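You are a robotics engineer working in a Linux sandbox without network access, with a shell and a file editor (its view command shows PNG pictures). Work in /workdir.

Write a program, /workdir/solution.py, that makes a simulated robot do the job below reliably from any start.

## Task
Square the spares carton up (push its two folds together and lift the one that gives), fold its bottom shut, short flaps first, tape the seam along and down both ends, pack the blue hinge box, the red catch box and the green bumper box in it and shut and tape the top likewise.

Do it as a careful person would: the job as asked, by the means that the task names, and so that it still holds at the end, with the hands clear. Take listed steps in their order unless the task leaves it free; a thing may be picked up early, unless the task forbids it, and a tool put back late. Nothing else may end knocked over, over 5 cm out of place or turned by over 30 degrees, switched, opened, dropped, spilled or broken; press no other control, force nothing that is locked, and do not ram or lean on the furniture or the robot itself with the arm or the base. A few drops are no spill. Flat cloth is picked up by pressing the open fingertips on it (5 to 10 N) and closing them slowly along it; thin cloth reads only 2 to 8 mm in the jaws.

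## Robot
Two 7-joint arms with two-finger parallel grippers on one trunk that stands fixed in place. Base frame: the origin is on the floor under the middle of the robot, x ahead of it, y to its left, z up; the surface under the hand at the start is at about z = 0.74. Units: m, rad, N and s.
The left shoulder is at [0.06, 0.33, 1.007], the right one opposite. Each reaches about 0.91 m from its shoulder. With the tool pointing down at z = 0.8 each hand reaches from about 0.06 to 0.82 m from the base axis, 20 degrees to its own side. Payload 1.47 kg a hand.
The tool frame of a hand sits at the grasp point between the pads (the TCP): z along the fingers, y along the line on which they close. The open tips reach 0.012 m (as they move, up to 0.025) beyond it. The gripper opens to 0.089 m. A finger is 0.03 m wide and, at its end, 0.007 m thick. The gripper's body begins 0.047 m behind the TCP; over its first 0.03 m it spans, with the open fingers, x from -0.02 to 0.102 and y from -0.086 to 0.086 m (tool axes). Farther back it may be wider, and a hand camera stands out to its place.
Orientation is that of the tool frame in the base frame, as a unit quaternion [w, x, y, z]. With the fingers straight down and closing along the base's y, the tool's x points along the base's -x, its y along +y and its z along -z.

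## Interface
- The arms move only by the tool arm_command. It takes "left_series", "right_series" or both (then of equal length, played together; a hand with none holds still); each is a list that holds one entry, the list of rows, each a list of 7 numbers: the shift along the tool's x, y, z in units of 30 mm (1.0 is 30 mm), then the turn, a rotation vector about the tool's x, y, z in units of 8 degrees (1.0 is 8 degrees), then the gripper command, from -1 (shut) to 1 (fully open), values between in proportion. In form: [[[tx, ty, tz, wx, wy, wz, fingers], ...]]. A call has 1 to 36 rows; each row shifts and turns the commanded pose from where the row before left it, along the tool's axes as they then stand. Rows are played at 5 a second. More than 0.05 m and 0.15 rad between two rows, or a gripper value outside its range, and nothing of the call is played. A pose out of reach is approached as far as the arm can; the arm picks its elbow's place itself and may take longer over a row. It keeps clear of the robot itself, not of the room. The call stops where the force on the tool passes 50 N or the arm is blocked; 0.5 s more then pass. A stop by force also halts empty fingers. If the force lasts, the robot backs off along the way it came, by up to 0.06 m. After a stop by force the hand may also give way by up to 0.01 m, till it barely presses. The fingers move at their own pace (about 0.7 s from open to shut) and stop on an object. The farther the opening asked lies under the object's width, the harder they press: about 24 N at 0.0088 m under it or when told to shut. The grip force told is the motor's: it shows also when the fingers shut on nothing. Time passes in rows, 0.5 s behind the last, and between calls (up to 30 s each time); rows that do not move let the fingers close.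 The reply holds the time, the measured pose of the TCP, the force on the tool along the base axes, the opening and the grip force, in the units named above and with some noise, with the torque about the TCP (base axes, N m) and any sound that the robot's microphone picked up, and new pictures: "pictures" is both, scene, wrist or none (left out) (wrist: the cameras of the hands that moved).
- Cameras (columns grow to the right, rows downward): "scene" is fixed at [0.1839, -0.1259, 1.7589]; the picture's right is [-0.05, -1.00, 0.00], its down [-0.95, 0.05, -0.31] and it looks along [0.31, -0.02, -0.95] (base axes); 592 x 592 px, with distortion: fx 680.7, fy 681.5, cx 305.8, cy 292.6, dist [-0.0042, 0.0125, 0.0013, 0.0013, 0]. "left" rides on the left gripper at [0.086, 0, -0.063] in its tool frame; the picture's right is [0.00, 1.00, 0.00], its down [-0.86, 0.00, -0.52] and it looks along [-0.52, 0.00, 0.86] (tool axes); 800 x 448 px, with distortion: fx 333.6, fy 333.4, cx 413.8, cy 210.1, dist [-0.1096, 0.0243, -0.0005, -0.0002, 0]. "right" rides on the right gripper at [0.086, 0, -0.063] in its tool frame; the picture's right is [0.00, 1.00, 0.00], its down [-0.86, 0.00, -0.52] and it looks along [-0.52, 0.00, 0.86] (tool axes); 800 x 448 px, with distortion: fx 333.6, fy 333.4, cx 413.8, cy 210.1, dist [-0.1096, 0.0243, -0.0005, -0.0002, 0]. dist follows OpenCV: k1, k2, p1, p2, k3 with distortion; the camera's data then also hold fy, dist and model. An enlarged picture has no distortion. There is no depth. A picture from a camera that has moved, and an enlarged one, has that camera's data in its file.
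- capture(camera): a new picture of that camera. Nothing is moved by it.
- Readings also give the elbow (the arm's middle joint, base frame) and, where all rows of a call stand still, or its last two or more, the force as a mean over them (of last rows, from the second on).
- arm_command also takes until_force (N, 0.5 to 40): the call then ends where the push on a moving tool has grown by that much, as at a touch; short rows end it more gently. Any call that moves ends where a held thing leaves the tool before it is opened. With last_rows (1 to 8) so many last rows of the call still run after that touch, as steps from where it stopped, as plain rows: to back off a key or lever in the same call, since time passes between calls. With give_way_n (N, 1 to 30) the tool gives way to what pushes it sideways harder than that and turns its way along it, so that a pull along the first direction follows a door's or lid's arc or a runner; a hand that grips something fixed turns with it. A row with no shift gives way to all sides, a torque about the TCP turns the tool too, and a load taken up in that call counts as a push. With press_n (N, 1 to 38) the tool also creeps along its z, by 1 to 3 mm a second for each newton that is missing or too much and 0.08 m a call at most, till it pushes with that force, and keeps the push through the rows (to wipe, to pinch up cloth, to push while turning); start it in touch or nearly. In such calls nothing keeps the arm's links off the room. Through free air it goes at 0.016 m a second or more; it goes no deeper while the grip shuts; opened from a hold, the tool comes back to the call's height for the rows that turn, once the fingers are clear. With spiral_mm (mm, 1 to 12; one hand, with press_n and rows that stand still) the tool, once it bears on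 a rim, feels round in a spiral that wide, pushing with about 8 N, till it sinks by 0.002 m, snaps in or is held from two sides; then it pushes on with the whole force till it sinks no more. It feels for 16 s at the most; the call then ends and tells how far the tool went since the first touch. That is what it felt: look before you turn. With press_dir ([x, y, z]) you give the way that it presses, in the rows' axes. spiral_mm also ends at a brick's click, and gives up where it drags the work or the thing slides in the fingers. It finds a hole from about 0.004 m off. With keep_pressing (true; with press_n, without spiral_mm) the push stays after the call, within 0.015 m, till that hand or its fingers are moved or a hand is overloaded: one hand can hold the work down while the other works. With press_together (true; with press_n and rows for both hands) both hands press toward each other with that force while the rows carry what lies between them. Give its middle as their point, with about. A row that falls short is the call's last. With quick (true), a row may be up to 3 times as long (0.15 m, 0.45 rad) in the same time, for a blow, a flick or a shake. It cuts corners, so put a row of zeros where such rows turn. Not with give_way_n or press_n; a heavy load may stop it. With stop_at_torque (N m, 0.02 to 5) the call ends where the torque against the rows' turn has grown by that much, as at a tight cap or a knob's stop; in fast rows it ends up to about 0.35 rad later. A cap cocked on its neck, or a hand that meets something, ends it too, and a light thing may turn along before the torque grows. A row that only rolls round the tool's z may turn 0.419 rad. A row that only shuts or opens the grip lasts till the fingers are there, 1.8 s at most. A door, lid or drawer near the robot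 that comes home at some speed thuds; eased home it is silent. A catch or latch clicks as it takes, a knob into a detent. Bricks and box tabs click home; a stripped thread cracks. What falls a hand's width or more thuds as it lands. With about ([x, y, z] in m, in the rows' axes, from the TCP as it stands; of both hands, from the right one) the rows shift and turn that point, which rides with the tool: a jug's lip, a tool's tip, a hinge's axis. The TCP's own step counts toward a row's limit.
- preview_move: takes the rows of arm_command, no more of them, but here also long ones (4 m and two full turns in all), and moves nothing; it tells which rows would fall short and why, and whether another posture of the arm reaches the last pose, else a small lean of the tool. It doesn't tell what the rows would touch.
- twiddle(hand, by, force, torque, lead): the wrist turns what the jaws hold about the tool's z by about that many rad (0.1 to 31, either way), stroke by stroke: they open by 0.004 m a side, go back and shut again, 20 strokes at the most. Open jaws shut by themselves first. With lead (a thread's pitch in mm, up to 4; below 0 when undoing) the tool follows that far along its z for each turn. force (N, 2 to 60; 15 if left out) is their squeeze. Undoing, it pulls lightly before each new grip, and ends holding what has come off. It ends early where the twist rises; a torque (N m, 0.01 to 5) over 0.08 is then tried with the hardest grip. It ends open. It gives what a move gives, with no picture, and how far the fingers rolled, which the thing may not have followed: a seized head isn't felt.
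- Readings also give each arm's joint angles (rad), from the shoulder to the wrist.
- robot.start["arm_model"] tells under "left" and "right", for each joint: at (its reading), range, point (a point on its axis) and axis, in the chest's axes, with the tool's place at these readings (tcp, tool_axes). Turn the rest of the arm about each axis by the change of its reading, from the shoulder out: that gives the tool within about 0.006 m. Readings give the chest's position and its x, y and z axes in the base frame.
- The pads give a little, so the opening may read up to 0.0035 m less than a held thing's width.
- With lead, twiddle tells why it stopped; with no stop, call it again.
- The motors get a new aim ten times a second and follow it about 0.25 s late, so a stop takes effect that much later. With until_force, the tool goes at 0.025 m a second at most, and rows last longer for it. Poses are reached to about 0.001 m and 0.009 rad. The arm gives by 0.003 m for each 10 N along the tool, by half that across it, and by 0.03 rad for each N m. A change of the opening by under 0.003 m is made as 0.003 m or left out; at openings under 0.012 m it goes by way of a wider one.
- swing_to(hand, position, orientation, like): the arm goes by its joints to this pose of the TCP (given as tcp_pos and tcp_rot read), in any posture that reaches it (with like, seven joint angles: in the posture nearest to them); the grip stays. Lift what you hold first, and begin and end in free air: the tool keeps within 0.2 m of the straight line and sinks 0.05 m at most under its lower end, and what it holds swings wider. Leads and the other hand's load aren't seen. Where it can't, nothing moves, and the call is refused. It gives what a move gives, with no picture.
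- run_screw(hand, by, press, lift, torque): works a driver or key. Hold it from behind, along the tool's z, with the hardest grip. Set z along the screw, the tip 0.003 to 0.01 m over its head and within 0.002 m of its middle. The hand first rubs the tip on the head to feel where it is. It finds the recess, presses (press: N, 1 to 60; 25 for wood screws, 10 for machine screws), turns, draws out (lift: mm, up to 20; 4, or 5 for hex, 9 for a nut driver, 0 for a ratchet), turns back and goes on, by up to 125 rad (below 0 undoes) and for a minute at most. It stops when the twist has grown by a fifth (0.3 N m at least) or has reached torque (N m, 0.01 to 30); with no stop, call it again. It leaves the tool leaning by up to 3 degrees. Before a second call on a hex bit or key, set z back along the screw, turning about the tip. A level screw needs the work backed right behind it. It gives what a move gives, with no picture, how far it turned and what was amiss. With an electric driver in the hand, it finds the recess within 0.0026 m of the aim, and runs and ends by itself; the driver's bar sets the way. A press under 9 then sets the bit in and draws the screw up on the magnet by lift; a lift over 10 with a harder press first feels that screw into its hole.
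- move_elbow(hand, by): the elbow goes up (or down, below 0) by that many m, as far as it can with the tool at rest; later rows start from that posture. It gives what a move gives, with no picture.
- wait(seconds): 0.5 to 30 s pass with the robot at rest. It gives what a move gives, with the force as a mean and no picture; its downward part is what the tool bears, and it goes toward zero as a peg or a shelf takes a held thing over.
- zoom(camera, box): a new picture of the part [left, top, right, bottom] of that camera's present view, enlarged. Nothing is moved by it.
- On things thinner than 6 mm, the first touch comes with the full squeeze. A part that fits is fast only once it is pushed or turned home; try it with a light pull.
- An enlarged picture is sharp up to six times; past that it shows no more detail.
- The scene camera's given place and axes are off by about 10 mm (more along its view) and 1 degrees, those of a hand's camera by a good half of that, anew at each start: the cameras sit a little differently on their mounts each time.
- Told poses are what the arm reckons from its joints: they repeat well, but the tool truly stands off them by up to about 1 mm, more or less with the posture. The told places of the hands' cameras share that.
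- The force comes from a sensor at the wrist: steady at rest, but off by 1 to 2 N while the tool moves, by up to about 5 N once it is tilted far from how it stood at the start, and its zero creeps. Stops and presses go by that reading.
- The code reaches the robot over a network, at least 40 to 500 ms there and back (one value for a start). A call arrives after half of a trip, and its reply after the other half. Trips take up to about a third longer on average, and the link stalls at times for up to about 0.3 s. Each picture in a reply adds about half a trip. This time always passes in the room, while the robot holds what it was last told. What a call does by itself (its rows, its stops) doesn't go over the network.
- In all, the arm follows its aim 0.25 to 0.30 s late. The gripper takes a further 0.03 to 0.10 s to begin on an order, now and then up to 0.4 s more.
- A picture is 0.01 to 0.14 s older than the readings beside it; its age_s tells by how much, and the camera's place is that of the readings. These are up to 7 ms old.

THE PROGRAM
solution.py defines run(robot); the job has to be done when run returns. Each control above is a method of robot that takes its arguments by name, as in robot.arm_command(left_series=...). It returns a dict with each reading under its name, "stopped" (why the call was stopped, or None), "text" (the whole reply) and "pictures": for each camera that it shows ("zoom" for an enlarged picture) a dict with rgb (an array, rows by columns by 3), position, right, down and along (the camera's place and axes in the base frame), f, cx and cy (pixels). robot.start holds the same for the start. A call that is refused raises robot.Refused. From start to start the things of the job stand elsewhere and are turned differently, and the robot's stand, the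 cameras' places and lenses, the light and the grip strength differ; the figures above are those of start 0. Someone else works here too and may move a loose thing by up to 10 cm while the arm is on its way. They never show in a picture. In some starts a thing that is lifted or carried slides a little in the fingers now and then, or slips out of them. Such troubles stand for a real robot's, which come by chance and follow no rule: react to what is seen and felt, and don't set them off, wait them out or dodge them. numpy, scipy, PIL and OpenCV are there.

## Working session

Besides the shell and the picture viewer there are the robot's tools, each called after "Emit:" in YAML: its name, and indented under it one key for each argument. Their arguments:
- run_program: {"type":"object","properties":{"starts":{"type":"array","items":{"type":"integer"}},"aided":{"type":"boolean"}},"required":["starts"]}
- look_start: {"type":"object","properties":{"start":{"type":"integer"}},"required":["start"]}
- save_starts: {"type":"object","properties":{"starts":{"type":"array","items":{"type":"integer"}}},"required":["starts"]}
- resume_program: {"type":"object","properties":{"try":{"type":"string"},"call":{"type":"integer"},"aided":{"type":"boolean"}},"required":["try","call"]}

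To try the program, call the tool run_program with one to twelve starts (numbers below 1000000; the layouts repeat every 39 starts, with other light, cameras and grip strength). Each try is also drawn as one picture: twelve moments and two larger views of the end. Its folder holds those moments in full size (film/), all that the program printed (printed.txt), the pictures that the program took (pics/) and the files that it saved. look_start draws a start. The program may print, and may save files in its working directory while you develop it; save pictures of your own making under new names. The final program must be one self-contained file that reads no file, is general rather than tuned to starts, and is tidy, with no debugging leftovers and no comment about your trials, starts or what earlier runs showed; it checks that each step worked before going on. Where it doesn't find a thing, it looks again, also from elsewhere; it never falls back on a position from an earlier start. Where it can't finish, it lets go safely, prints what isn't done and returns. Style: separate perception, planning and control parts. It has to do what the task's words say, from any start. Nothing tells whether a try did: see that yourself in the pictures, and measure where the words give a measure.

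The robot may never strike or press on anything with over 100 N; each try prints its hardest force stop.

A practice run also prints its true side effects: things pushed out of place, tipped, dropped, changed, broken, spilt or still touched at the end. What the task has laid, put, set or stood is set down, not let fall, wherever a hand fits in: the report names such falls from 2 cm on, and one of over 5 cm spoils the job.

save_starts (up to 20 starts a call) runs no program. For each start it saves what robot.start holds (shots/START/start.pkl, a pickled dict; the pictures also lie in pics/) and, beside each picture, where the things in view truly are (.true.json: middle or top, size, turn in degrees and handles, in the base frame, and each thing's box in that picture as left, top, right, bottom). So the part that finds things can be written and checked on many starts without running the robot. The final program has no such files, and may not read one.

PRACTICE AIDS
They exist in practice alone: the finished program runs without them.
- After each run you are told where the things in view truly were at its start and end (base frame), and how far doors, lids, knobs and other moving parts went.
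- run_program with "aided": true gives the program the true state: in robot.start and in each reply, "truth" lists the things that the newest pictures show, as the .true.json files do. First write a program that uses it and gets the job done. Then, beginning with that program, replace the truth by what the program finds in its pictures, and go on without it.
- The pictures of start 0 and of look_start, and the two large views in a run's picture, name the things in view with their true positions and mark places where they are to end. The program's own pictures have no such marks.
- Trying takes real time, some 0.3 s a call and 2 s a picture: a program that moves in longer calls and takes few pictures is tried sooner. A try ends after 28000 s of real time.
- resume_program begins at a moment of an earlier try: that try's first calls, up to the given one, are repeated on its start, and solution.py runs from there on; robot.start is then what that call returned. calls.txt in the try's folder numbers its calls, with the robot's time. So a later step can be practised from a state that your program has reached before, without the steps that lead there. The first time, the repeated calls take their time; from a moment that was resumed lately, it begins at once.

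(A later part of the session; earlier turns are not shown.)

```bash
cd /workdir && cat prog/p0_base.py
```

```text
"""Squares a flat carton up, shuts and tapes its bottom, packs three boxes and shuts and tapes its top.

The parts of this file: geometry and the shapes of things, perception (the two hand cameras),
planning (poses and paths), control (the arms), and the job itself.
"""
import itertools
import math
import re
from contextlib import suppress
from dataclasses import dataclass, field, replace
from functools import lru_cache, partial
from math import cos, pi, radians as rad, sin

import cv2
import numpy as np
from scipy.ndimage import map_coordinates
from scipy.spatial.transform import Rotation


class Failure(Exception):
    """A step could not be done."""


# ======================================================================================
# Geometry
# ======================================================================================

X, Y, Z = np.eye(3)
HANDS = ("left", "right")
OTHER = {"left": "right", "right": "left"}
SIDE = {"left": -1, "right": 1}  # the end or side of the carton at which each hand works
TABLE = 0.74


def norm(v):
    return float(np.linalg.norm(v))


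def unit(v):
    return np.asarray(v, float) / norm(v)


def level(heading):
    """The horizontal unit vector with this heading."""
    return np.array([cos(heading), sin(heading), 0.0])


def on_table(xy, height=0.0):
    return np.array([xy[0], xy[1], TABLE + height])


def wrap(angle, period=2 * pi):
    return (angle + period / 2) % period - period / 2


def rotation(vector):
    return cv2.Rodrigues(np.asarray(vector, float))[0]


def rotation_vector(matrix):
    return Rotation.from_matrix(matrix).as_rotvec()


def frame(z, x):
    """Axes with this z, and with x as near as can be to the one given."""
    z = unit(z)
    x = unit(x - z * (x @ z))
    return np.column_stack([x, np.cross(z, x), z])


def leaning(ahead, lean, camera=None):
    """Axes of a hand that points down, its tips leading toward `ahead`; the camera trails unless told."""
    return frame(ahead * sin(lean) - Z * cos(lean), -ahead if camera is None else camera)


@dataclass(frozen=True)
class Pose:
    """Place and axes of a TCP, and the opening of the jaws (None: as they are)."""
    p: np.ndarray
    R: np.ndarray
    gap: float = None

    def moved(self, shift):
        return replace(self, p=self.p + shift)

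    def backed(self, distance):
        return self.moved(-self.R[:, 2] * distance)

    def at_height(self, z):
        return self.moved(Z * (z - self.p[2]))

    def opened(self, gap):
        return replace(self, gap=gap)

    def apply(self, points):
        """Where points that are given in its own axes are."""
        return self.p + points @ self.R.T

    def then(self, other):
        """The pose that is `other` when seen from this one."""
        return Pose(self.apply(other.p), self.R @ other.R)

    def inverse(self):
        return Pose(-self.R.T @ self.p, self.R.T)

    def is_near(self, other, distance, angle):
        return norm(self.p - other.p) < distance and norm(rotation_vector(self.R.T @ other.R)) < angle

    def nudged(self, v):
        """Shifted by v[:3] and turned by v[3:], in its own axes."""
        return self.then(Pose(v[:3], rotation(v[3:])))


# ======================================================================================
# Shapes of the hand and of the things
# ======================================================================================

OPEN, SHUT = 0.0887, 0.0
FINGER_HALF_WIDTH = 0.0155
FINGER_THICKNESS = 0.0075
CAMERA_PLACE = np.array([0.086, 0.0, -0.063])
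CAMERA_PITCH = rad(31)
# Points on the knuckles, the camera and the hand's body, in the tool's axes.
HAND_OUTLINE = np.array([(x, side * half_width, -behind) for side in (-1, 0, 1) for x, half_width, behind in (
    (0.0, 0.078, 0.05), (0.106, 0.012, 0.085), (-0.02, 0.03, 0.047), (-0.055, 0.03, 0.08), (-0.055, 0.03, 0.115),
    (-0.04, 0.051, 0.15), (0.04, 0.051, 0.15))])


def tip_reach(gap):
    """How far the fingertips stand beyond the TCP; they swing on links as the jaws open."""
    return math.sqrt(0.055 ** 2 - (gap / 2 - 0.0082) ** 2) - 0.030


def fingertips_at(point, axes, gap, x=0.0, y=0.0):
    """The pose that puts the spot (x, y) of the plane of the fingertips at `point`."""
    return Pose(point - axes @ [x, y, tip_reach(gap)], axes, gap)


@dataclass(frozen=True)
class Block:
    """A cuboid: its middle, its axes as columns and its half sizes. With no height it is a disc."""
    middle: np.ndarray
    axes: np.ndarray
    half: np.ndarray

    def points(self, shares, inset=0.0):
        """The points of a grid through the block; `shares` runs from -1 to 1 along each of its axes."""
        grid = np.array(list(itertools.product(*shares))) * np.maximum(self.half - inset, 0)
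        return self.middle + grid @ self.axes.T

    def corners(self):
        return self.points([(-1, 1)] * 3)


@dataclass(frozen=True)
class TableEdges:
    """The x of the table's near edge and the y of its left edge; nothing is moved beyond `right` either."""
    near: float
    left: float
    right: float = -0.6

    def margin(self, xy):
        return min(xy[0] - self.near, self.left - xy[1], xy[1] - self.right)


CARD = 0.0035
LENGTH, WIDTH = 0.200, 0.140  # inside the carton
LONG_WALL, SHORT_WALL = 0.101, 0.0935  # heights, from crease to crease
FLAP = 0.071
FLAP_INSET = 0.003
FLAT_CORNER = rad(2)
FLAT_SIZE = (LENGTH + WIDTH, LONG_WALL + 2 * FLAP, 2 * CARD)
LYING, BOTTOM_UP, UPRIGHT = "lying", "bottom up", "upright"
LONG_FLAPS, SHORT_FLAPS = {"left": 0, "right": 2}, {"left": 3, "right": 1}  # the walls, by the hand that folds them


@dataclass(frozen=True)
class Carton:
    """The carton. `xy` is its axis when it stands, and the middle of its lowest wall when it lies.

    `corner` is the angle at its folds (near 0: flat). `flaps` holds the angles (0: open, pi/2: shut)
    of the four flaps at its upper end, or the end left of `heading` when it lies, then of the other four.
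    """
    stance: str
    xy: np.ndarray
    heading: float
    corner: float = pi / 2
    flaps: np.ndarray = field(default_factory=lambda: np.zeros(8))

    @property
    def along(self):
        return level(self.heading)

    @property
    def across(self):
        return level(self.heading + pi / 2)

    @property
    def middle(self):
        if self.stance == LYING:
            slant = self.along * cos(self.corner) + Z * sin(self.corner)
            return on_table(self.xy, CARD) + slant * WIDTH / 2
        return on_table(self.xy, LONG_WALL / 2 + (FLAP if self.stance == BOTTOM_UP else CARD / 2))

    @property
    def top(self):
        """The middle of the upper face of the standing carton, once that is shut."""
        return self.middle + Z * (LONG_WALL + CARD) / 2

    def parameters(self):
        return np.r_[self.xy, self.heading, self.corner, self.flaps]

    def with_parameters(self, v):
        return replace(self, xy=v[:2], heading=v[2], corner=v[3], flaps=v[4:])

    def with_flap(self, i, angle):
        return replace(self, flaps=np.where(np.arange(8) == i, angle, self.flaps))

    def is_at(self, place, distance, angle):
        return (self.stance == place.stance and norm(self.xy - place.xy) < distance
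                and abs(wrap(self.heading - place.heading)) < angle)

    def walls(self):
        """The four walls, with axes that run round the carton, outward and toward its upper end."""
        along = self.along
        inward, axis = (Z, self.across) if self.stance == LYING else (self.across, Z)
        slant = along * cos(self.corner) + inward * sin(self.corner)
        end = along * sin(self.corner) - inward * cos(self.corner)
        return [Block(self.middle + offset + outward * CARD / 2, np.column_stack([run, outward, axis]),
                      np.array([length, CARD, height]) / 2)
                for offset, run, outward, length, height in ((-slant * WIDTH / 2, along, -inward, LENGTH, LONG_WALL),
                                                             (along * LENGTH / 2, slant, end, WIDTH, SHORT_WALL),
                                                             (slant * WIDTH / 2, along, inward, LENGTH, LONG_WALL),
                                                             (-along * LENGTH / 2, slant, -end, WIDTH, SHORT_WALL))]

    def blocks(self):
        walls = self.walls()
        return walls + [flap_of(wall, angle, end) for end, angles in ((1, self.flaps[:4]), (-1, self.flaps[4:]))
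                        for wall, angle in zip(walls, angles)]


def flap_of(wall, angle, end=1):
    """The flap at one end of a wall, with axes along its crease, out of its face and toward its free edge."""
    run, outward, axis = wall.axes.T
    way, face = end * axis * cos(angle) - outward * sin(angle), outward * cos(angle) + end * axis * sin(angle)
    return Block(wall.middle + end * axis * wall.half[2] + way * FLAP / 2, np.column_stack([run, face, way]),
                 np.array([wall.half[0] - FLAP_INSET, CARD / 2, FLAP / 2]))


BOX_SIZES = {"blue": (0.095, 0.052, 0.036), "red": (0.075, 0.048, 0.038), "green": (0.060, 0.040, 0.028)}


@dataclass(frozen=True)
class Box:
    """A box on the table; `size` is its length (along `heading`), width and height as it lies."""
    colour: str
    xy: np.ndarray
    heading: float
    size: tuple

    def parameters(self):
        return np.r_[self.xy, self.heading]

    def with_parameters(self, v):
        return replace(self, xy=v[:2], heading=v[2])

    def is_at(self, place, distance, angle):
        return (self.size == place.size and norm(self.xy - place.xy) < distance
                and abs(wrap(self.heading - place.heading, pi)) < angle)

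    def blocks(self):
        return [Block(on_table(self.xy, self.size[2] / 2), rotation(Z * self.heading), np.array(self.size) / 2)]


# The tape gun's own axes: x from the handle to the nose, z along the roller, origin in its middle.
GUN_ROLLER = np.array([0.1415, -0.0505, 0.0])
GUN_GRIP = np.array([-0.058, -0.017, 0.003])
GUN_HANDLE_WIDTH, GUN_HANDLE_DEPTH = 0.022, 0.033
ROLLER_RADIUS, TAPE_RADIUS = 0.012, 0.0525
GUN_CORE = Block(np.array([0.0363, 0.010, 0.0264]), np.eye(3), np.array([0.0373, 0.0373, 0.0]))
GUN_HANDLE = Block(np.array([-0.0885, -0.017, 0.0]), np.eye(3), np.array([0.063, 0.0107, 0.0114]))
# On its other side a plate leaves only this of the handle to be seen, and a rim of the core.
GUN_BARE_HANDLE = Block(np.array([-0.096, -0.017, 0.0]), np.eye(3), np.array([0.0555, 0.0107, 0.0114]))
GUN_CORE_RIM = Block(np.array([0.037, 0.032, -0.0264]), np.eye(3), np.array([0.018, 0.004, 0.0]))
# With the gun on its edge, the handle's rounded corners give it this outline.
GUN_EDGEWISE_HANDLE = Block(np.array([-0.091, -0.017, 0.0]), np.eye(3), np.array([0.06, 0.008, 0.0155]))
RIGHT_WAY_UP, UPSIDE_DOWN = "right way up", "upside down"
ON_EDGE = ROLLER_DOWN, ROLLER_UP, HANDLE_UP = "roller down", "roller up", "handle up"
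# How it rests on the table: the height of its middle, its pitch and its roll.
GUN_RESTS = {RIGHT_WAY_UP: (0.029, 0.0, 0.0), UPSIDE_DOWN: (0.029, 0.0, pi), ROLLER_DOWN: (0.046, rad(-7), pi / 2),
             ROLLER_UP: (0.049, rad(-21), -pi / 2), HANDLE_UP: (0.087, rad(49), -pi / 2)}


@dataclass(frozen=True)
class Gun:
    """The tape gun at `pose`, nudged and then tilted to its stance. Its blocks are its red core and handle."""
    pose: Pose
    stance: str = RIGHT_WAY_UP
    nudge: np.ndarray = field(default_factory=lambda: np.zeros(6))

    @staticmethod
    def lying(xy, heading, stance=RIGHT_WAY_UP):
        return Gun(Pose(on_table(xy, GUN_RESTS[stance][0]), rotation(Z * heading)), stance)

    @property
    def place(self):
        _, pitch, roll = GUN_RESTS[self.stance]
        return self.pose.nudged(self.nudge).then(Pose(np.zeros(3), rotation(Y * pitch) @ rotation(X * roll)))

    @property
    def upper_edge(self):
        """Which of Y and -Y is uppermost in its own axes when it stands on edge."""
        return Y * np.sign(GUN_RESTS[self.stance][2])

    @property
    def xy(self):
        return self.place.p[:2]

    @property
    def heading(self):
        return math.atan2(*self.place.R[1::-1, 0])

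    def is_at(self, other, distance, angle):
        return self.place.is_near(other.place, distance, angle)

    def parameters(self):
        return self.nudge

    def with_parameters(self, v):
        return replace(self, nudge=v)

    def blocks(self):
        place = self.place
        parts = {RIGHT_WAY_UP: [GUN_CORE, GUN_HANDLE], UPSIDE_DOWN: [GUN_BARE_HANDLE]}
        return [Block(place.apply(part.middle), place.R, part.half)
                for part in parts.get(self.stance, [GUN_CORE, GUN_EDGEWISE_HANDLE])]
```

```bash
cd /workdir && cat prog/p1_perception.py
```

```text
# ======================================================================================
# Perception: pictures
# ======================================================================================

# A colour's hue, how far that may stray, and its least strength, in the plane of
# log(red / green) and log(blue / green) that has the table's grey as its origin.
TINTS = {"card": (rad(-62), rad(19), 0.18), "tape": (rad(-65), rad(20), 0.5), "red": (rad(-14), rad(24), 0.45),
         "blue": (rad(146), rad(32), 0.33), "green": (rad(-152), rad(32), 0.28)}


@dataclass
class Camera:
    """What is learnt about a hand's camera: how it sees grey, and how it truly sits on its mount."""
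    grey: np.ndarray = None
    mount: np.ndarray = field(default_factory=lambda: np.zeros(6))


class View:
    """One picture from a hand's camera, taken with the TCP at `tool`."""

    def __init__(self, picture, camera, tool):
        self.picture, self.camera, self.tool = picture, camera, tool
        self.told = Pose(np.array(picture["position"]),
                         np.column_stack([picture["right"], picture["down"], picture["along"]]))
        self.lens = np.array([[picture["f"], 0, picture["cx"]], [0, picture["fy"], picture["cy"]], [0, 0, 1]])
        self.distortion = np.array(picture["dist"])
        red, green, blue = cv2.split(np.log(cv2.GaussianBlur(picture["rgb"].astype(np.float32), (0, 0), 0.8) + 8))
        self.image = cv2.merge([red - green, blue - green, green])
        self.clear = self._beside_fingers()
        if camera.grey is None:
            camera.grey = self._table_grey()
        self.image[..., :2] -= camera.grey
        self._masks = {}

    def _beside_fingers(self):
        """1 where the hand's own fingers are not in the way."""
        clear = np.ones(self.image.shape[:2], np.float32)
        inner, tip = self.tool.gap / 2, tip_reach(self.tool.gap)
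        for side in (-1, 1):
            corners = np.array([(x * FINGER_HALF_WIDTH, side * (inner + y), z) for x in (-1, 1)
                                for y, z in ((0, tip), (0.008, tip), (0, -0.04), (0.03, -0.04))])
            pixels = self.project(self.tool.apply(corners))
            cv2.fillConvexPoly(clear, cv2.convexHull(pixels.astype(np.int32)), 0)
        clear[-25:] = 0
        size = 25 if self.camera.mount.any() else 65
        return cv2.erode(clear, cv2.getStructuringElement(cv2.MORPH_ELLIPSE, (size, size)))

    def _table_grey(self):
        ground = np.array([on_table(xy) for xy in grid((0.36, 0.74), (-0.6, 0.34), 0.01)])
        pixels = self.project(ground)
        tints = self.sample(self.image, pixels[self.sample(self.clear, pixels) == 1])[:, :2]
        return np.median(tints[np.linalg.norm(tints - [0, -0.06], axis=1) < 0.2], axis=0)

    @property
    def eye(self):
        return self.told.nudged(self.camera.mount)

    def project(self, points):
        """The pixels at which points appear; those far outside the picture are only told to be outside."""
        eye = self.eye
        local = (points - eye.p) @ eye.R
        x, y = np.moveaxis(np.clip(local[..., :2] / np.maximum(local[..., 2:], 1e-3), -1.6, 1.6), -1, 0)
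        k1, k2, p1, p2, k3 = self.distortion
        r = x * x + y * y
        scale = 1 + r * (k1 + r * (k2 + r * k3))
        bent = np.stack([x * scale + 2 * p1 * x * y + p2 * (r + 2 * x * x),
                         y * scale + 2 * p2 * x * y + p1 * (r + 2 * y * y)], -1)
        return bent * np.diag(self.lens)[:2] + self.lens[:2, 2]

    def point_at(self, pixel, height):
        """The point that is seen at a pixel, if it lies `height` above the table."""
        x, y = cv2.undistortPoints(np.array([[pixel]], float), self.lens, self.distortion).ravel()
        eye = self.eye
        ray = eye.R @ [x, y, 1]
        return eye.p + ray * (TABLE + height - eye.p[2]) / min(ray[2], -1e-3)

    @staticmethod
    def sample(image, pixels, outside=0.0):
        columns, rows = np.moveaxis(pixels, -1, 0)
        layers = [map_coordinates(layer, [rows, columns], order=1, cval=outside) for layer in cv2.split(image)]
        return layers[0] if len(layers) == 1 else np.stack(layers, -1)

    def mask(self, colour):
        """1 where the picture has this colour, 0 where it has not, 0.5 where a finger hides it."""
        if colour not in self._masks:
            hue, stray, least = TINTS[colour]
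            a, b = cv2.split(cv2.GaussianBlur(self.image, (0, 0), 0.8))[:2]
            has = (abs(wrap(np.arctan2(b, a) - hue)) < stray) & (np.hypot(a, b) > least)
            self._masks[colour] = np.where(self.clear > 0, has, 0.5).astype(np.float32)
        return self._masks[colour]

    def shows(self, colour, points):
        return self.sample(self.mask(colour), self.project(points), outside=0.5)

    def patches(self, colour):
        """The convex outlines of the patches of this colour."""
        joined = cv2.morphologyEx((self.mask(colour) == 1).astype(np.uint8), cv2.MORPH_CLOSE, np.ones((5, 5), np.uint8))
        contours, _ = cv2.findContours(joined, cv2.RETR_EXTERNAL, cv2.CHAIN_APPROX_SIMPLE)
        hulls = [cv2.convexHull(contour).astype(np.float32) for contour in contours]
        return [hull for hull in hulls if cv2.contourArea(hull) > 100]


def grid(xs, ys, step):
    return np.array(list(itertools.product(np.arange(xs[0], xs[1] + 1e-9, step), np.arange(ys[0], ys[1] + 1e-9, step))))


def centroid(hull):
    moments = cv2.moments(hull)
    return np.array([moments["m10"], moments["m01"]]) / moments["m00"]


# ======================================================================================
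# Perception: fitting a shape to the edges in pictures
# ======================================================================================

EDGE_STEP = 0.005
CLEAR_EDGE = 0.05  # the change of colour from pixel to pixel that counts as an edge
MOUNT_SPREAD = np.array([0.008, 0.008, 0.02, 0.014, 0.014, 0.014])  # how far a camera may be off its told pose


def edges_of(half):
    """Points on a block's edges in its own axes, the way each edge runs, and the faces that end there."""
    if half[2] == 0:
        angles = np.arange(0, 2 * pi, 0.5 * EDGE_STEP / half[0])
        return [(level(a) * half[0], level(a + pi / 2), Z) for a in angles]
    return [(faces * half + run * place, run, faces)
            for run, length in zip(np.eye(3), half) if length > CARD / 2
            for faces in np.array(list(itertools.product((-1, 0, 1), repeat=3))) if np.all(abs(faces) == 1 - run)
            for place in np.linspace(-length, length, 4 + int(2 * length / EDGE_STEP))[1:-1]]


@lru_cache(None)
def edge_table(half):
    return [np.array(column) for column in zip(*edges_of(half))]


def hidden(points, owners, blocks, eye):
    """Which points a block other than their own hides from `eye`."""
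    behind = np.zeros(len(points), bool)
    for i, block in enumerate(blocks):
        if block.half[2] > 0:
            start, way = (points - block.middle) @ block.axes, (eye - points) @ block.axes + 1e-9
            crossings = (np.array([-1, 1])[:, None, None] * (block.half + 0.0004) - start) / way
            enter, leave = crossings.min(0).max(1), crossings.max(0).min(1)
            behind |= (enter < leave) & (leave > 0) & (owners != i)
    return behind


class Contour:
    """The points on the blocks' edges that stand out against what lies behind them in a view."""

    def __init__(self, view, blocks, only=None):
        self.view = view
        eye, parts = view.eye.p, []
        for i in range(len(blocks)) if only is None else only:
            local, run, faces = edge_table(tuple(blocks[i].half))
            facing = (faces * ((eye - blocks[i].middle) @ blocks[i].axes) > blocks[i].half) & (faces != 0)
            keep = facing.sum(1) == 1
            parts.append((np.full(keep.sum(), i), local[keep], run[keep]))
        self.owners, self.local, run = map(np.concatenate, zip(*parts))
        points = self.points(blocks)
        pixels = view.project(points)
        along = view.project(self.points(blocks, run * 0.001)) - pixels
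        outward = view.project(self.points(blocks, self.local * 0.02)) - pixels
        normals = along[:, ::-1] * [1, -1] / (np.linalg.norm(along, axis=1, keepdims=True) + 1e-9)
        normals *= np.sign((normals * outward).sum(1, keepdims=True))
        keep = (view.sample(view.clear, pixels) == 1) & ~hidden(points, self.owners, blocks, eye)
        self.owners, self.local = self.owners[keep], self.local[keep]
        self.pixels, self.normals = pixels[keep], normals[keep]

    def points(self, blocks, shift=0.0):
        middles, axes = np.array([b.middle for b in blocks]), np.array([b.axes for b in blocks])
        return middles[self.owners] + np.einsum("nij,nj->ni", axes[self.owners], self.local + shift)

    def search(self, colour, reach):
        """For each point, how far out the likeliest edge within `reach` pixels lies, and how clear it is (0 to 1)."""
        steps = np.arange(-reach - 2, reach + 3)
        pixels = self.pixels[:, None] + self.normals[:, None] * steps[:, None]
        profile = self.view.sample(self.view.image, pixels, outside=np.nan)
        slope = np.nan_to_num(profile[:, 2:] - profile[:, :-2]) / 2
        strength = np.maximum(-slope[..., :2] @ level(TINTS[colour][0])[:2], 0)
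        # Card also stands out against card, by its shade; the other things are darker than the table.
        strength += 0.6 * (abs(slope[..., 2]) if colour == "card" else np.maximum(slope[..., 2], 0))
        before, here, after = strength[:, :-2], strength[:, 1:-1], strength[:, 2:]
        clearness = np.minimum(here / CLEAR_EDGE, 1) * ((here >= before) & (here > after))
        best = np.arange(len(here)), (clearness * here ** 0.3 / (1 + (steps[2:-2] / reach) ** 2)).argmax(1)
        between = (after - before)[best] / (2 * np.maximum(2 * here - before - after, 1e-6)[best])
        return steps[2:-2][best[1]] + np.clip(between, -0.5, 0.5), clearness[best]

    def support(self, colour):
        """For each point, how well the picture bears it out (0 to 1)."""
        offsets, clearness = self.search(colour, 3)
        return clearness ** 2 * np.exp(-(offsets / 2.0) ** 2)


def fit(views, thing, colour, spread, reaches=(12, 8, 5, 3, 3), cameras=()):
    """Moves `thing` onto its edges in the views; `spread` tells how far each of its parameters may be off.

    The mounts of the given cameras are corrected along with it.
    Returns the thing, and the share of its contour that the views bear out.
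    """
    count = len(spread)
    start = np.concatenate([thing.parameters()] + [np.zeros(6) for _ in cameras])
    spread = np.concatenate([spread] + [MOUNT_SPREAD for _ in cameras])
    values = np.concatenate([thing.parameters()] + [camera.mount for camera in cameras])

    def blocks_at(v):
        for i, camera in enumerate(cameras):
            camera.mount = v[count + 6 * i:count + 6 * i + 6]
        return thing.with_parameters(v[:count]).blocks()

    def shifts(v):
        blocks = blocks_at(v)
        return np.concatenate([((c.view.project(c.points(blocks)) - c.pixels) * c.normals).sum(1) for c in contours])

    for reach in reaches:
        contours = [Contour(view, blocks_at(values)) for view in views]
        offsets, clearness = map(np.concatenate, zip(*(contour.search(colour, reach) for contour in contours)))
        jacobian = np.column_stack([shifts(values + step) for step in np.diag(spread * 0.001)]) / 0.001
        step = np.zeros(len(values))
        for _ in range(8):
            weights = 0.1 * clearness ** 2 / (1 + ((offsets - jacobian @ step) / (0.3 * reach)) ** 2) ** 2
            step = np.linalg.solve(jacobian.T @ (jacobian * weights[:, None]) + np.eye(len(values)),
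                                   jacobian.T @ (weights * offsets) - (values - start) / spread)
        values = values + step * spread
    support = np.concatenate([Contour(view, blocks_at(values)).support(colour) for view in views])
    return thing.with_parameters(values[:count]), support.sum() / max(len(support), 30)


def best_placement(views, colour, points, pivot, spots, turns):
    """The spot for `pivot`, and the turn about it, that put the most of `points` on this colour; and that share."""
    shifts = np.c_[spots - pivot[:2], np.zeros(len(spots))][:, None]
    shares = np.array([np.mean([view.shows(colour, pivot + (points - pivot) @ rotation(Z * turn).T + shifts).mean(1)
                                for view in views], axis=0) for turn in turns])
    best = np.argwhere(shares == shares.max())
    turn, spot = best[len(best) // 2]
    return spots[spot], turns[turn], shares.max()


# ======================================================================================
# Perception: the things
# ======================================================================================

SURE, CERTAIN = 0.55, 0.68  # a fit that the views bear out this well is trusted; no better one is sought
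TABLE_SPOTS = grid((0.2, 0.9), (-0.5, 0.4), 0.016)


def best_of(fits):
    return max(fits, key=lambda found: found[1], default=(None, 0.0))


def table_reach(views, outward, distances, span):
    """The first of the distances toward `outward` at which an edge runs along most of the span; else the last."""
    points = on_table([0, 0]) + np.outer(distances, outward)[:, None] + np.outer(span, abs(np.cross(Z, outward)))
    changes = []
    for view in views:
        inner, outer = (view.project(points + outward * shift) for shift in (-0.005, 0.005))
        bare = (view.shows("card", points - outward * 0.008) == 0) & (view.sample(view.clear, outer) == 1)
        change = np.linalg.norm(view.sample(view.image, outer) - view.sample(view.image, inner), axis=-1)
        changes.append(np.where(bare, change, np.nan))
    rows = [row[~np.isnan(row)] for row in np.hstack(changes)]
    strengths = np.array([np.percentile(row, 35) if len(row) > 15 else 0.0 for row in rows])
    return distances[np.argmax(np.r_[strengths[:-1] > np.clip(0.6 * strengths.max(), 0.035, 0.07), True])]


def find_table_edges(views):
    return TableEdges(-table_reach(views, -X, np.arange(-0.38, -0.22, 0.004), np.arange(-0.4, 0.27, 0.01)),
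                      table_reach(views, Y, np.arange(0.24, 0.45, 0.004), np.arange(0.38, 0.8, 0.01)))


def place_carton(views, guess, spots, turns):
    """The guessed carton at the place where its colour is seen, and how much of it has that colour there."""
    points = np.vstack([block.points([(-1, -0.33, 0.33, 1), (0,), (-1, 1)], inset=0.01) for block in guess.blocks()])
    xy, turn, share = best_placement(views, "card", points, on_table(guess.xy), spots, turns)
    return replace(guess, xy=xy, heading=guess.heading + turn), share


def spot_flat_carton(views):
    """Roughly where the flat carton lies, but not which way round."""
    flat = Carton(LYING, np.zeros(2), 0.0, FLAT_CORNER)
    return place_carton(views, flat, TABLE_SPOTS, np.radians(np.arange(0, 180, 6)))


def find_flat_carton(views, cameras):
    """The flat carton, whose slots tell which way round it lies. The cameras are calibrated on it."""
    found, _ = spot_flat_carton(views)
    turned = replace(found, xy=2 * found.middle[:2] - found.xy, heading=found.heading - pi)
    spread = np.r_[0.02, 0.02, 0.2, np.full(9, 0.002)]

    def calibrate(carton):
        return fit(views, carton, "card", spread, (30, 20, 14, 9, 6, 4, 3, 3), cameras)
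    return calibrate(best_of(map(calibrate, (found, turned)))[0])


def fit_carton(views, guess, reaches=(12, 8, 5, 3, 3)):
    """The carton as it is near the guess, its upper flaps at whatever angles they have."""
    lying = guess.stance == LYING
    spread = np.r_[0.02, 0.02, 0.2, 0.2 if lying else 0.06, np.full(4, 0.03 if lying else 0.15), np.full(4, 0.03)]
    carton, _ = fit(views, guess, "card", spread, reaches)
    for i in () if lying else (0, 2, 1, 3):
        carton = max((carton.with_flap(i, angle) for angle in np.radians(np.arange(-72, 106, 3))),
                     key=lambda trial: flap_support(views, trial, i) - 8 * abs(trial.flaps[i] - guess.flaps[i]))
    return fit(views, carton, "card", spread, (5, 3, 3))


def flap_support(views, carton, i):
    blocks = carton.blocks()
    face = blocks[4 + i].points([np.linspace(-1, 1, 7), (0,), (0, 1)], inset=0.004)
    return sum((Contour(view, blocks, [4 + i]).support("card") - 0.4).sum() - 4 * (view.shows("card", face) == 0).sum()
               for view in views)


def find_carton(views, guesses):
    """The carton, which should be like the first guess but may be like another, and may have moved."""
    first = guesses[0]
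    if first.stance == LYING:
        guesses = guesses + [replace(first, corner=rad(corner)) for corner in (2, 25, 45, 65, 85)]
    else:
        guesses = guesses + [first.with_flap(0, rad(50)).with_flap(2, rad(50))]
    found = fit_carton(views, first)
    for guess in guesses + [None, None]:
        if found[1] > CERTAIN:
            break
        if guess:
            guess, _ = place_carton(views, guess, guess.xy + grid((-0.27, 0.27), (-0.27, 0.27), 0.015),
                                    np.radians(np.arange(-42, 43, 7)))
        found = best_of([found, fit_carton(views, guess or found[0], (30, 20, 14, 9, 6, 4, 3))])
    return found


def tape_contrast(view, points, aside):
    """By how much the picture is more orange on both sides of the points than farther out; 0 where they are hidden."""
    contrasts = []
    for way in (-aside, aside):
        near, far = (view.project(points + way * offset) for offset in (0.01, 0.042))
        redder, bluer, _ = (view.sample(view.image, near) - view.sample(view.image, far)).T
        shown = (view.sample(view.clear, near) == 1) & (view.sample(view.clear, far) == 1)
        contrasts.append(shown * (redder + 0.5 * np.maximum(-bluer, 0)))
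    return np.min(contrasts, axis=0)


def find_tape(views, carton):
    """For the seam and for each end wall below it, the length that does not show tape on both its sides."""
    step = 0.002
    stretches = [(Z, carton.top + np.outer(np.arange(-0.09, 0.091, step), carton.along))]
    stretches += [(outward, carton.top + outward * (LENGTH / 2 + CARD) - np.outer(np.arange(0.008, 0.041, step), Z))
                  for outward in (-carton.along, carton.along)]
    contrasts = [np.max([tape_contrast(view, points, carton.across) * (unit(view.eye.p - points[0]) @ outward > 0.25)
                         for view in views], axis=0) for outward, points in stretches]
    return [step * np.sum(contrast < 0.2) for contrast in contrasts]


def overlap(view, hull, box):
    """The share of a patch that lies within the box's outline, and the share of the outline that it fills."""
    outline = cv2.convexHull(view.project(box.blocks()[0].corners()).astype(np.float32))
    common, _ = cv2.intersectConvexConvex(hull, outline)
    return common / cv2.contourArea(hull), common / cv2.contourArea(outline)


def fit_box(view, guess):
    return fit([view], guess, guess.colour, np.array([0.01, 0.01, 0.3]), (20, 12, 8, 5, 3, 3))


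def fit_box_to_patch(view, hull, colour, size):
    """The box that a patch belongs to; from above, its label leaves only a band of its colour."""
    middle = view.point_at(centroid(hull), size[2] / 2)[:2]
    guesses = [Box(colour, middle + level(heading + pi / 2)[:2] * size[1] * aside, heading, size)
               for heading in np.radians(np.arange(0, 180, 12)) for aside in (-0.28, 0.0, 0.28)]
    fits = []
    for guess in sorted(guesses, key=lambda guess: -np.prod(overlap(view, hull, guess)))[:6]:
        box, support = fit_box(view, guess)
        within, filled = overlap(view, hull, box)
        fits.append((box, support * within * min(1.0, 0.4 + filled) * (1.0 if size == BOX_SIZES[colour] else 0.7)))
    return best_of(fits)


def find_box(views, colour, passed_over):
    """The box of this colour on the table, whichever face it lies on, outside some circles (middle, radius)."""
    length, width, height = BOX_SIZES[colour]
    patches = [(view, hull, view.point_at(centroid(hull), height / 2)[:2])
               for view in views for hull in view.patches(colour)]
    return best_of(fit_box_to_patch(view, hull, colour, size) for view, hull, xy in patches
                   if 0.15 < xy[0] < 1.05 and -0.8 < xy[1] < 0.55
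                   and all(norm(xy - middle) > radius for middle, radius in passed_over)
                   for size in ((length, width, height), (length, height, width), (width, height, length)))


def find_box_again(view, box):
    """The box as it lies now, if that is about where it did; glare may wash out a part of its colour."""
    seen, support = fit_box(view, box)
    return seen, support if seen.is_at(box, 0.008, rad(10)) else 0.0


def shows_inside(views, carton, colour):
    """Whether a box of this colour is seen inside the open carton; its label leaves only a band of the colour."""
    step = 0.003
    spots = grid((step - LENGTH / 2, LENGTH / 2), (step - WIDTH / 2, WIDTH / 2), step)
    points = on_table(carton.xy, 0.04) + spots @ [carton.along, carton.across]
    count = max(((view.shows(colour, points) == 1) & ~hidden(points, -1, carton.walls(), view.eye.p)).sum()
                for view in views)
    return count * step ** 2 > 0.04 * BOX_SIZES[colour][0] * BOX_SIZES[colour][1]


def stance_likeness(view, gun):
    """How well what is seen from above suits the gun's stance (0 to 1): its core, its plate, or its tape."""
    def share(colour, point, way):
        return view.shows(colour, gun.place.apply(point + np.outer([-0.015, 0.0, 0.015], way))).mean()
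    hub = GUN_CORE.middle * [1, 0.5, 0]
    if gun.stance in ON_EDGE:
        return share("tape", hub + gun.upper_edge * TAPE_RADIUS, X) * (0.6 + 0.4 * share("tape", GUN_ROLLER, Z))
    return 1.0 if gun.stance == RIGHT_WAY_UP else 1 - share("red", hub - Z * 0.028, X)


def find_gun(views):
    """The gun on the table, however it lies. Each red patch is tried as each part that may mark a stance."""
    handle = GUN_BARE_HANDLE.points([np.linspace(-1, 1, 10), (0,), (0,)], inset=0.004)
    core = GUN_CORE.middle + [level(a) * 0.03 for a in np.arange(0, 2 * pi, pi / 5)]
    edgewise = GUN_EDGEWISE_HANDLE.points([np.linspace(-1, 1, 10), (-1, 1), (-1, 1)], inset=0.003)
    marks = [(RIGHT_WAY_UP, core), (UPSIDE_DOWN, GUN_CORE_RIM.points([np.linspace(-1, 1, 5), (-1, 1), (0,)])),
             *itertools.product(ON_EDGE, (core, edgewise))]
    fits = []
    for view, (stance, mark), half_turn in itertools.product(views, marks, (0, 180)):
        place = Gun.lying(np.zeros(2), 0.0, stance).place
        pivot, points = place.apply(mark.mean(0)), place.apply(np.vstack([mark, handle]))
        spots = np.array([view.point_at(centroid(hull), pivot[2] - TABLE)[:2] for hull in view.patches("red")])
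        if len(spots):
            turns = np.radians(half_turn + np.arange(180))
            xy, turn, share = best_placement([view], "red", points, pivot, spots, turns)
            guess = Gun.lying(xy - (rotation(Z * turn) @ pivot)[:2], turn, stance)
            gun, support = fit([view], guess, "red", np.array([0.01, 0.01, 1e-4, 1e-4, 1e-4, 0.1]), (8, 5, 3, 3))
            fits.append((gun, support * share * stance_likeness(view, gun)))
    return best_of(fits)


def find_gun_hold(view, hold):
    """Where the hand is in the axes of the gun that it holds about as `hold` says."""
    spread = np.array([0.01, 0.002, 0.01, 0.03, 0.2, 0.03])
    guesses = [Pose(hold.p + X * slide, rotation(Y * rad(turn)) @ hold.R)
               for slide in (0, -0.015, 0.015) for turn in (0, -6)]
    gun, support = best_of(fit([view], Gun(view.tool.then(guess.inverse())), "red", spread, (40, 25, 15, 8, 5, 3, 3))
                           for guess in guesses)
    gun = gun.with_parameters(gun.nudge * [1, 0, 1, 0, 1, 0])  # it can only slide and turn in the plane of the jaws
    return gun.place.inverse().then(view.tool), support
```

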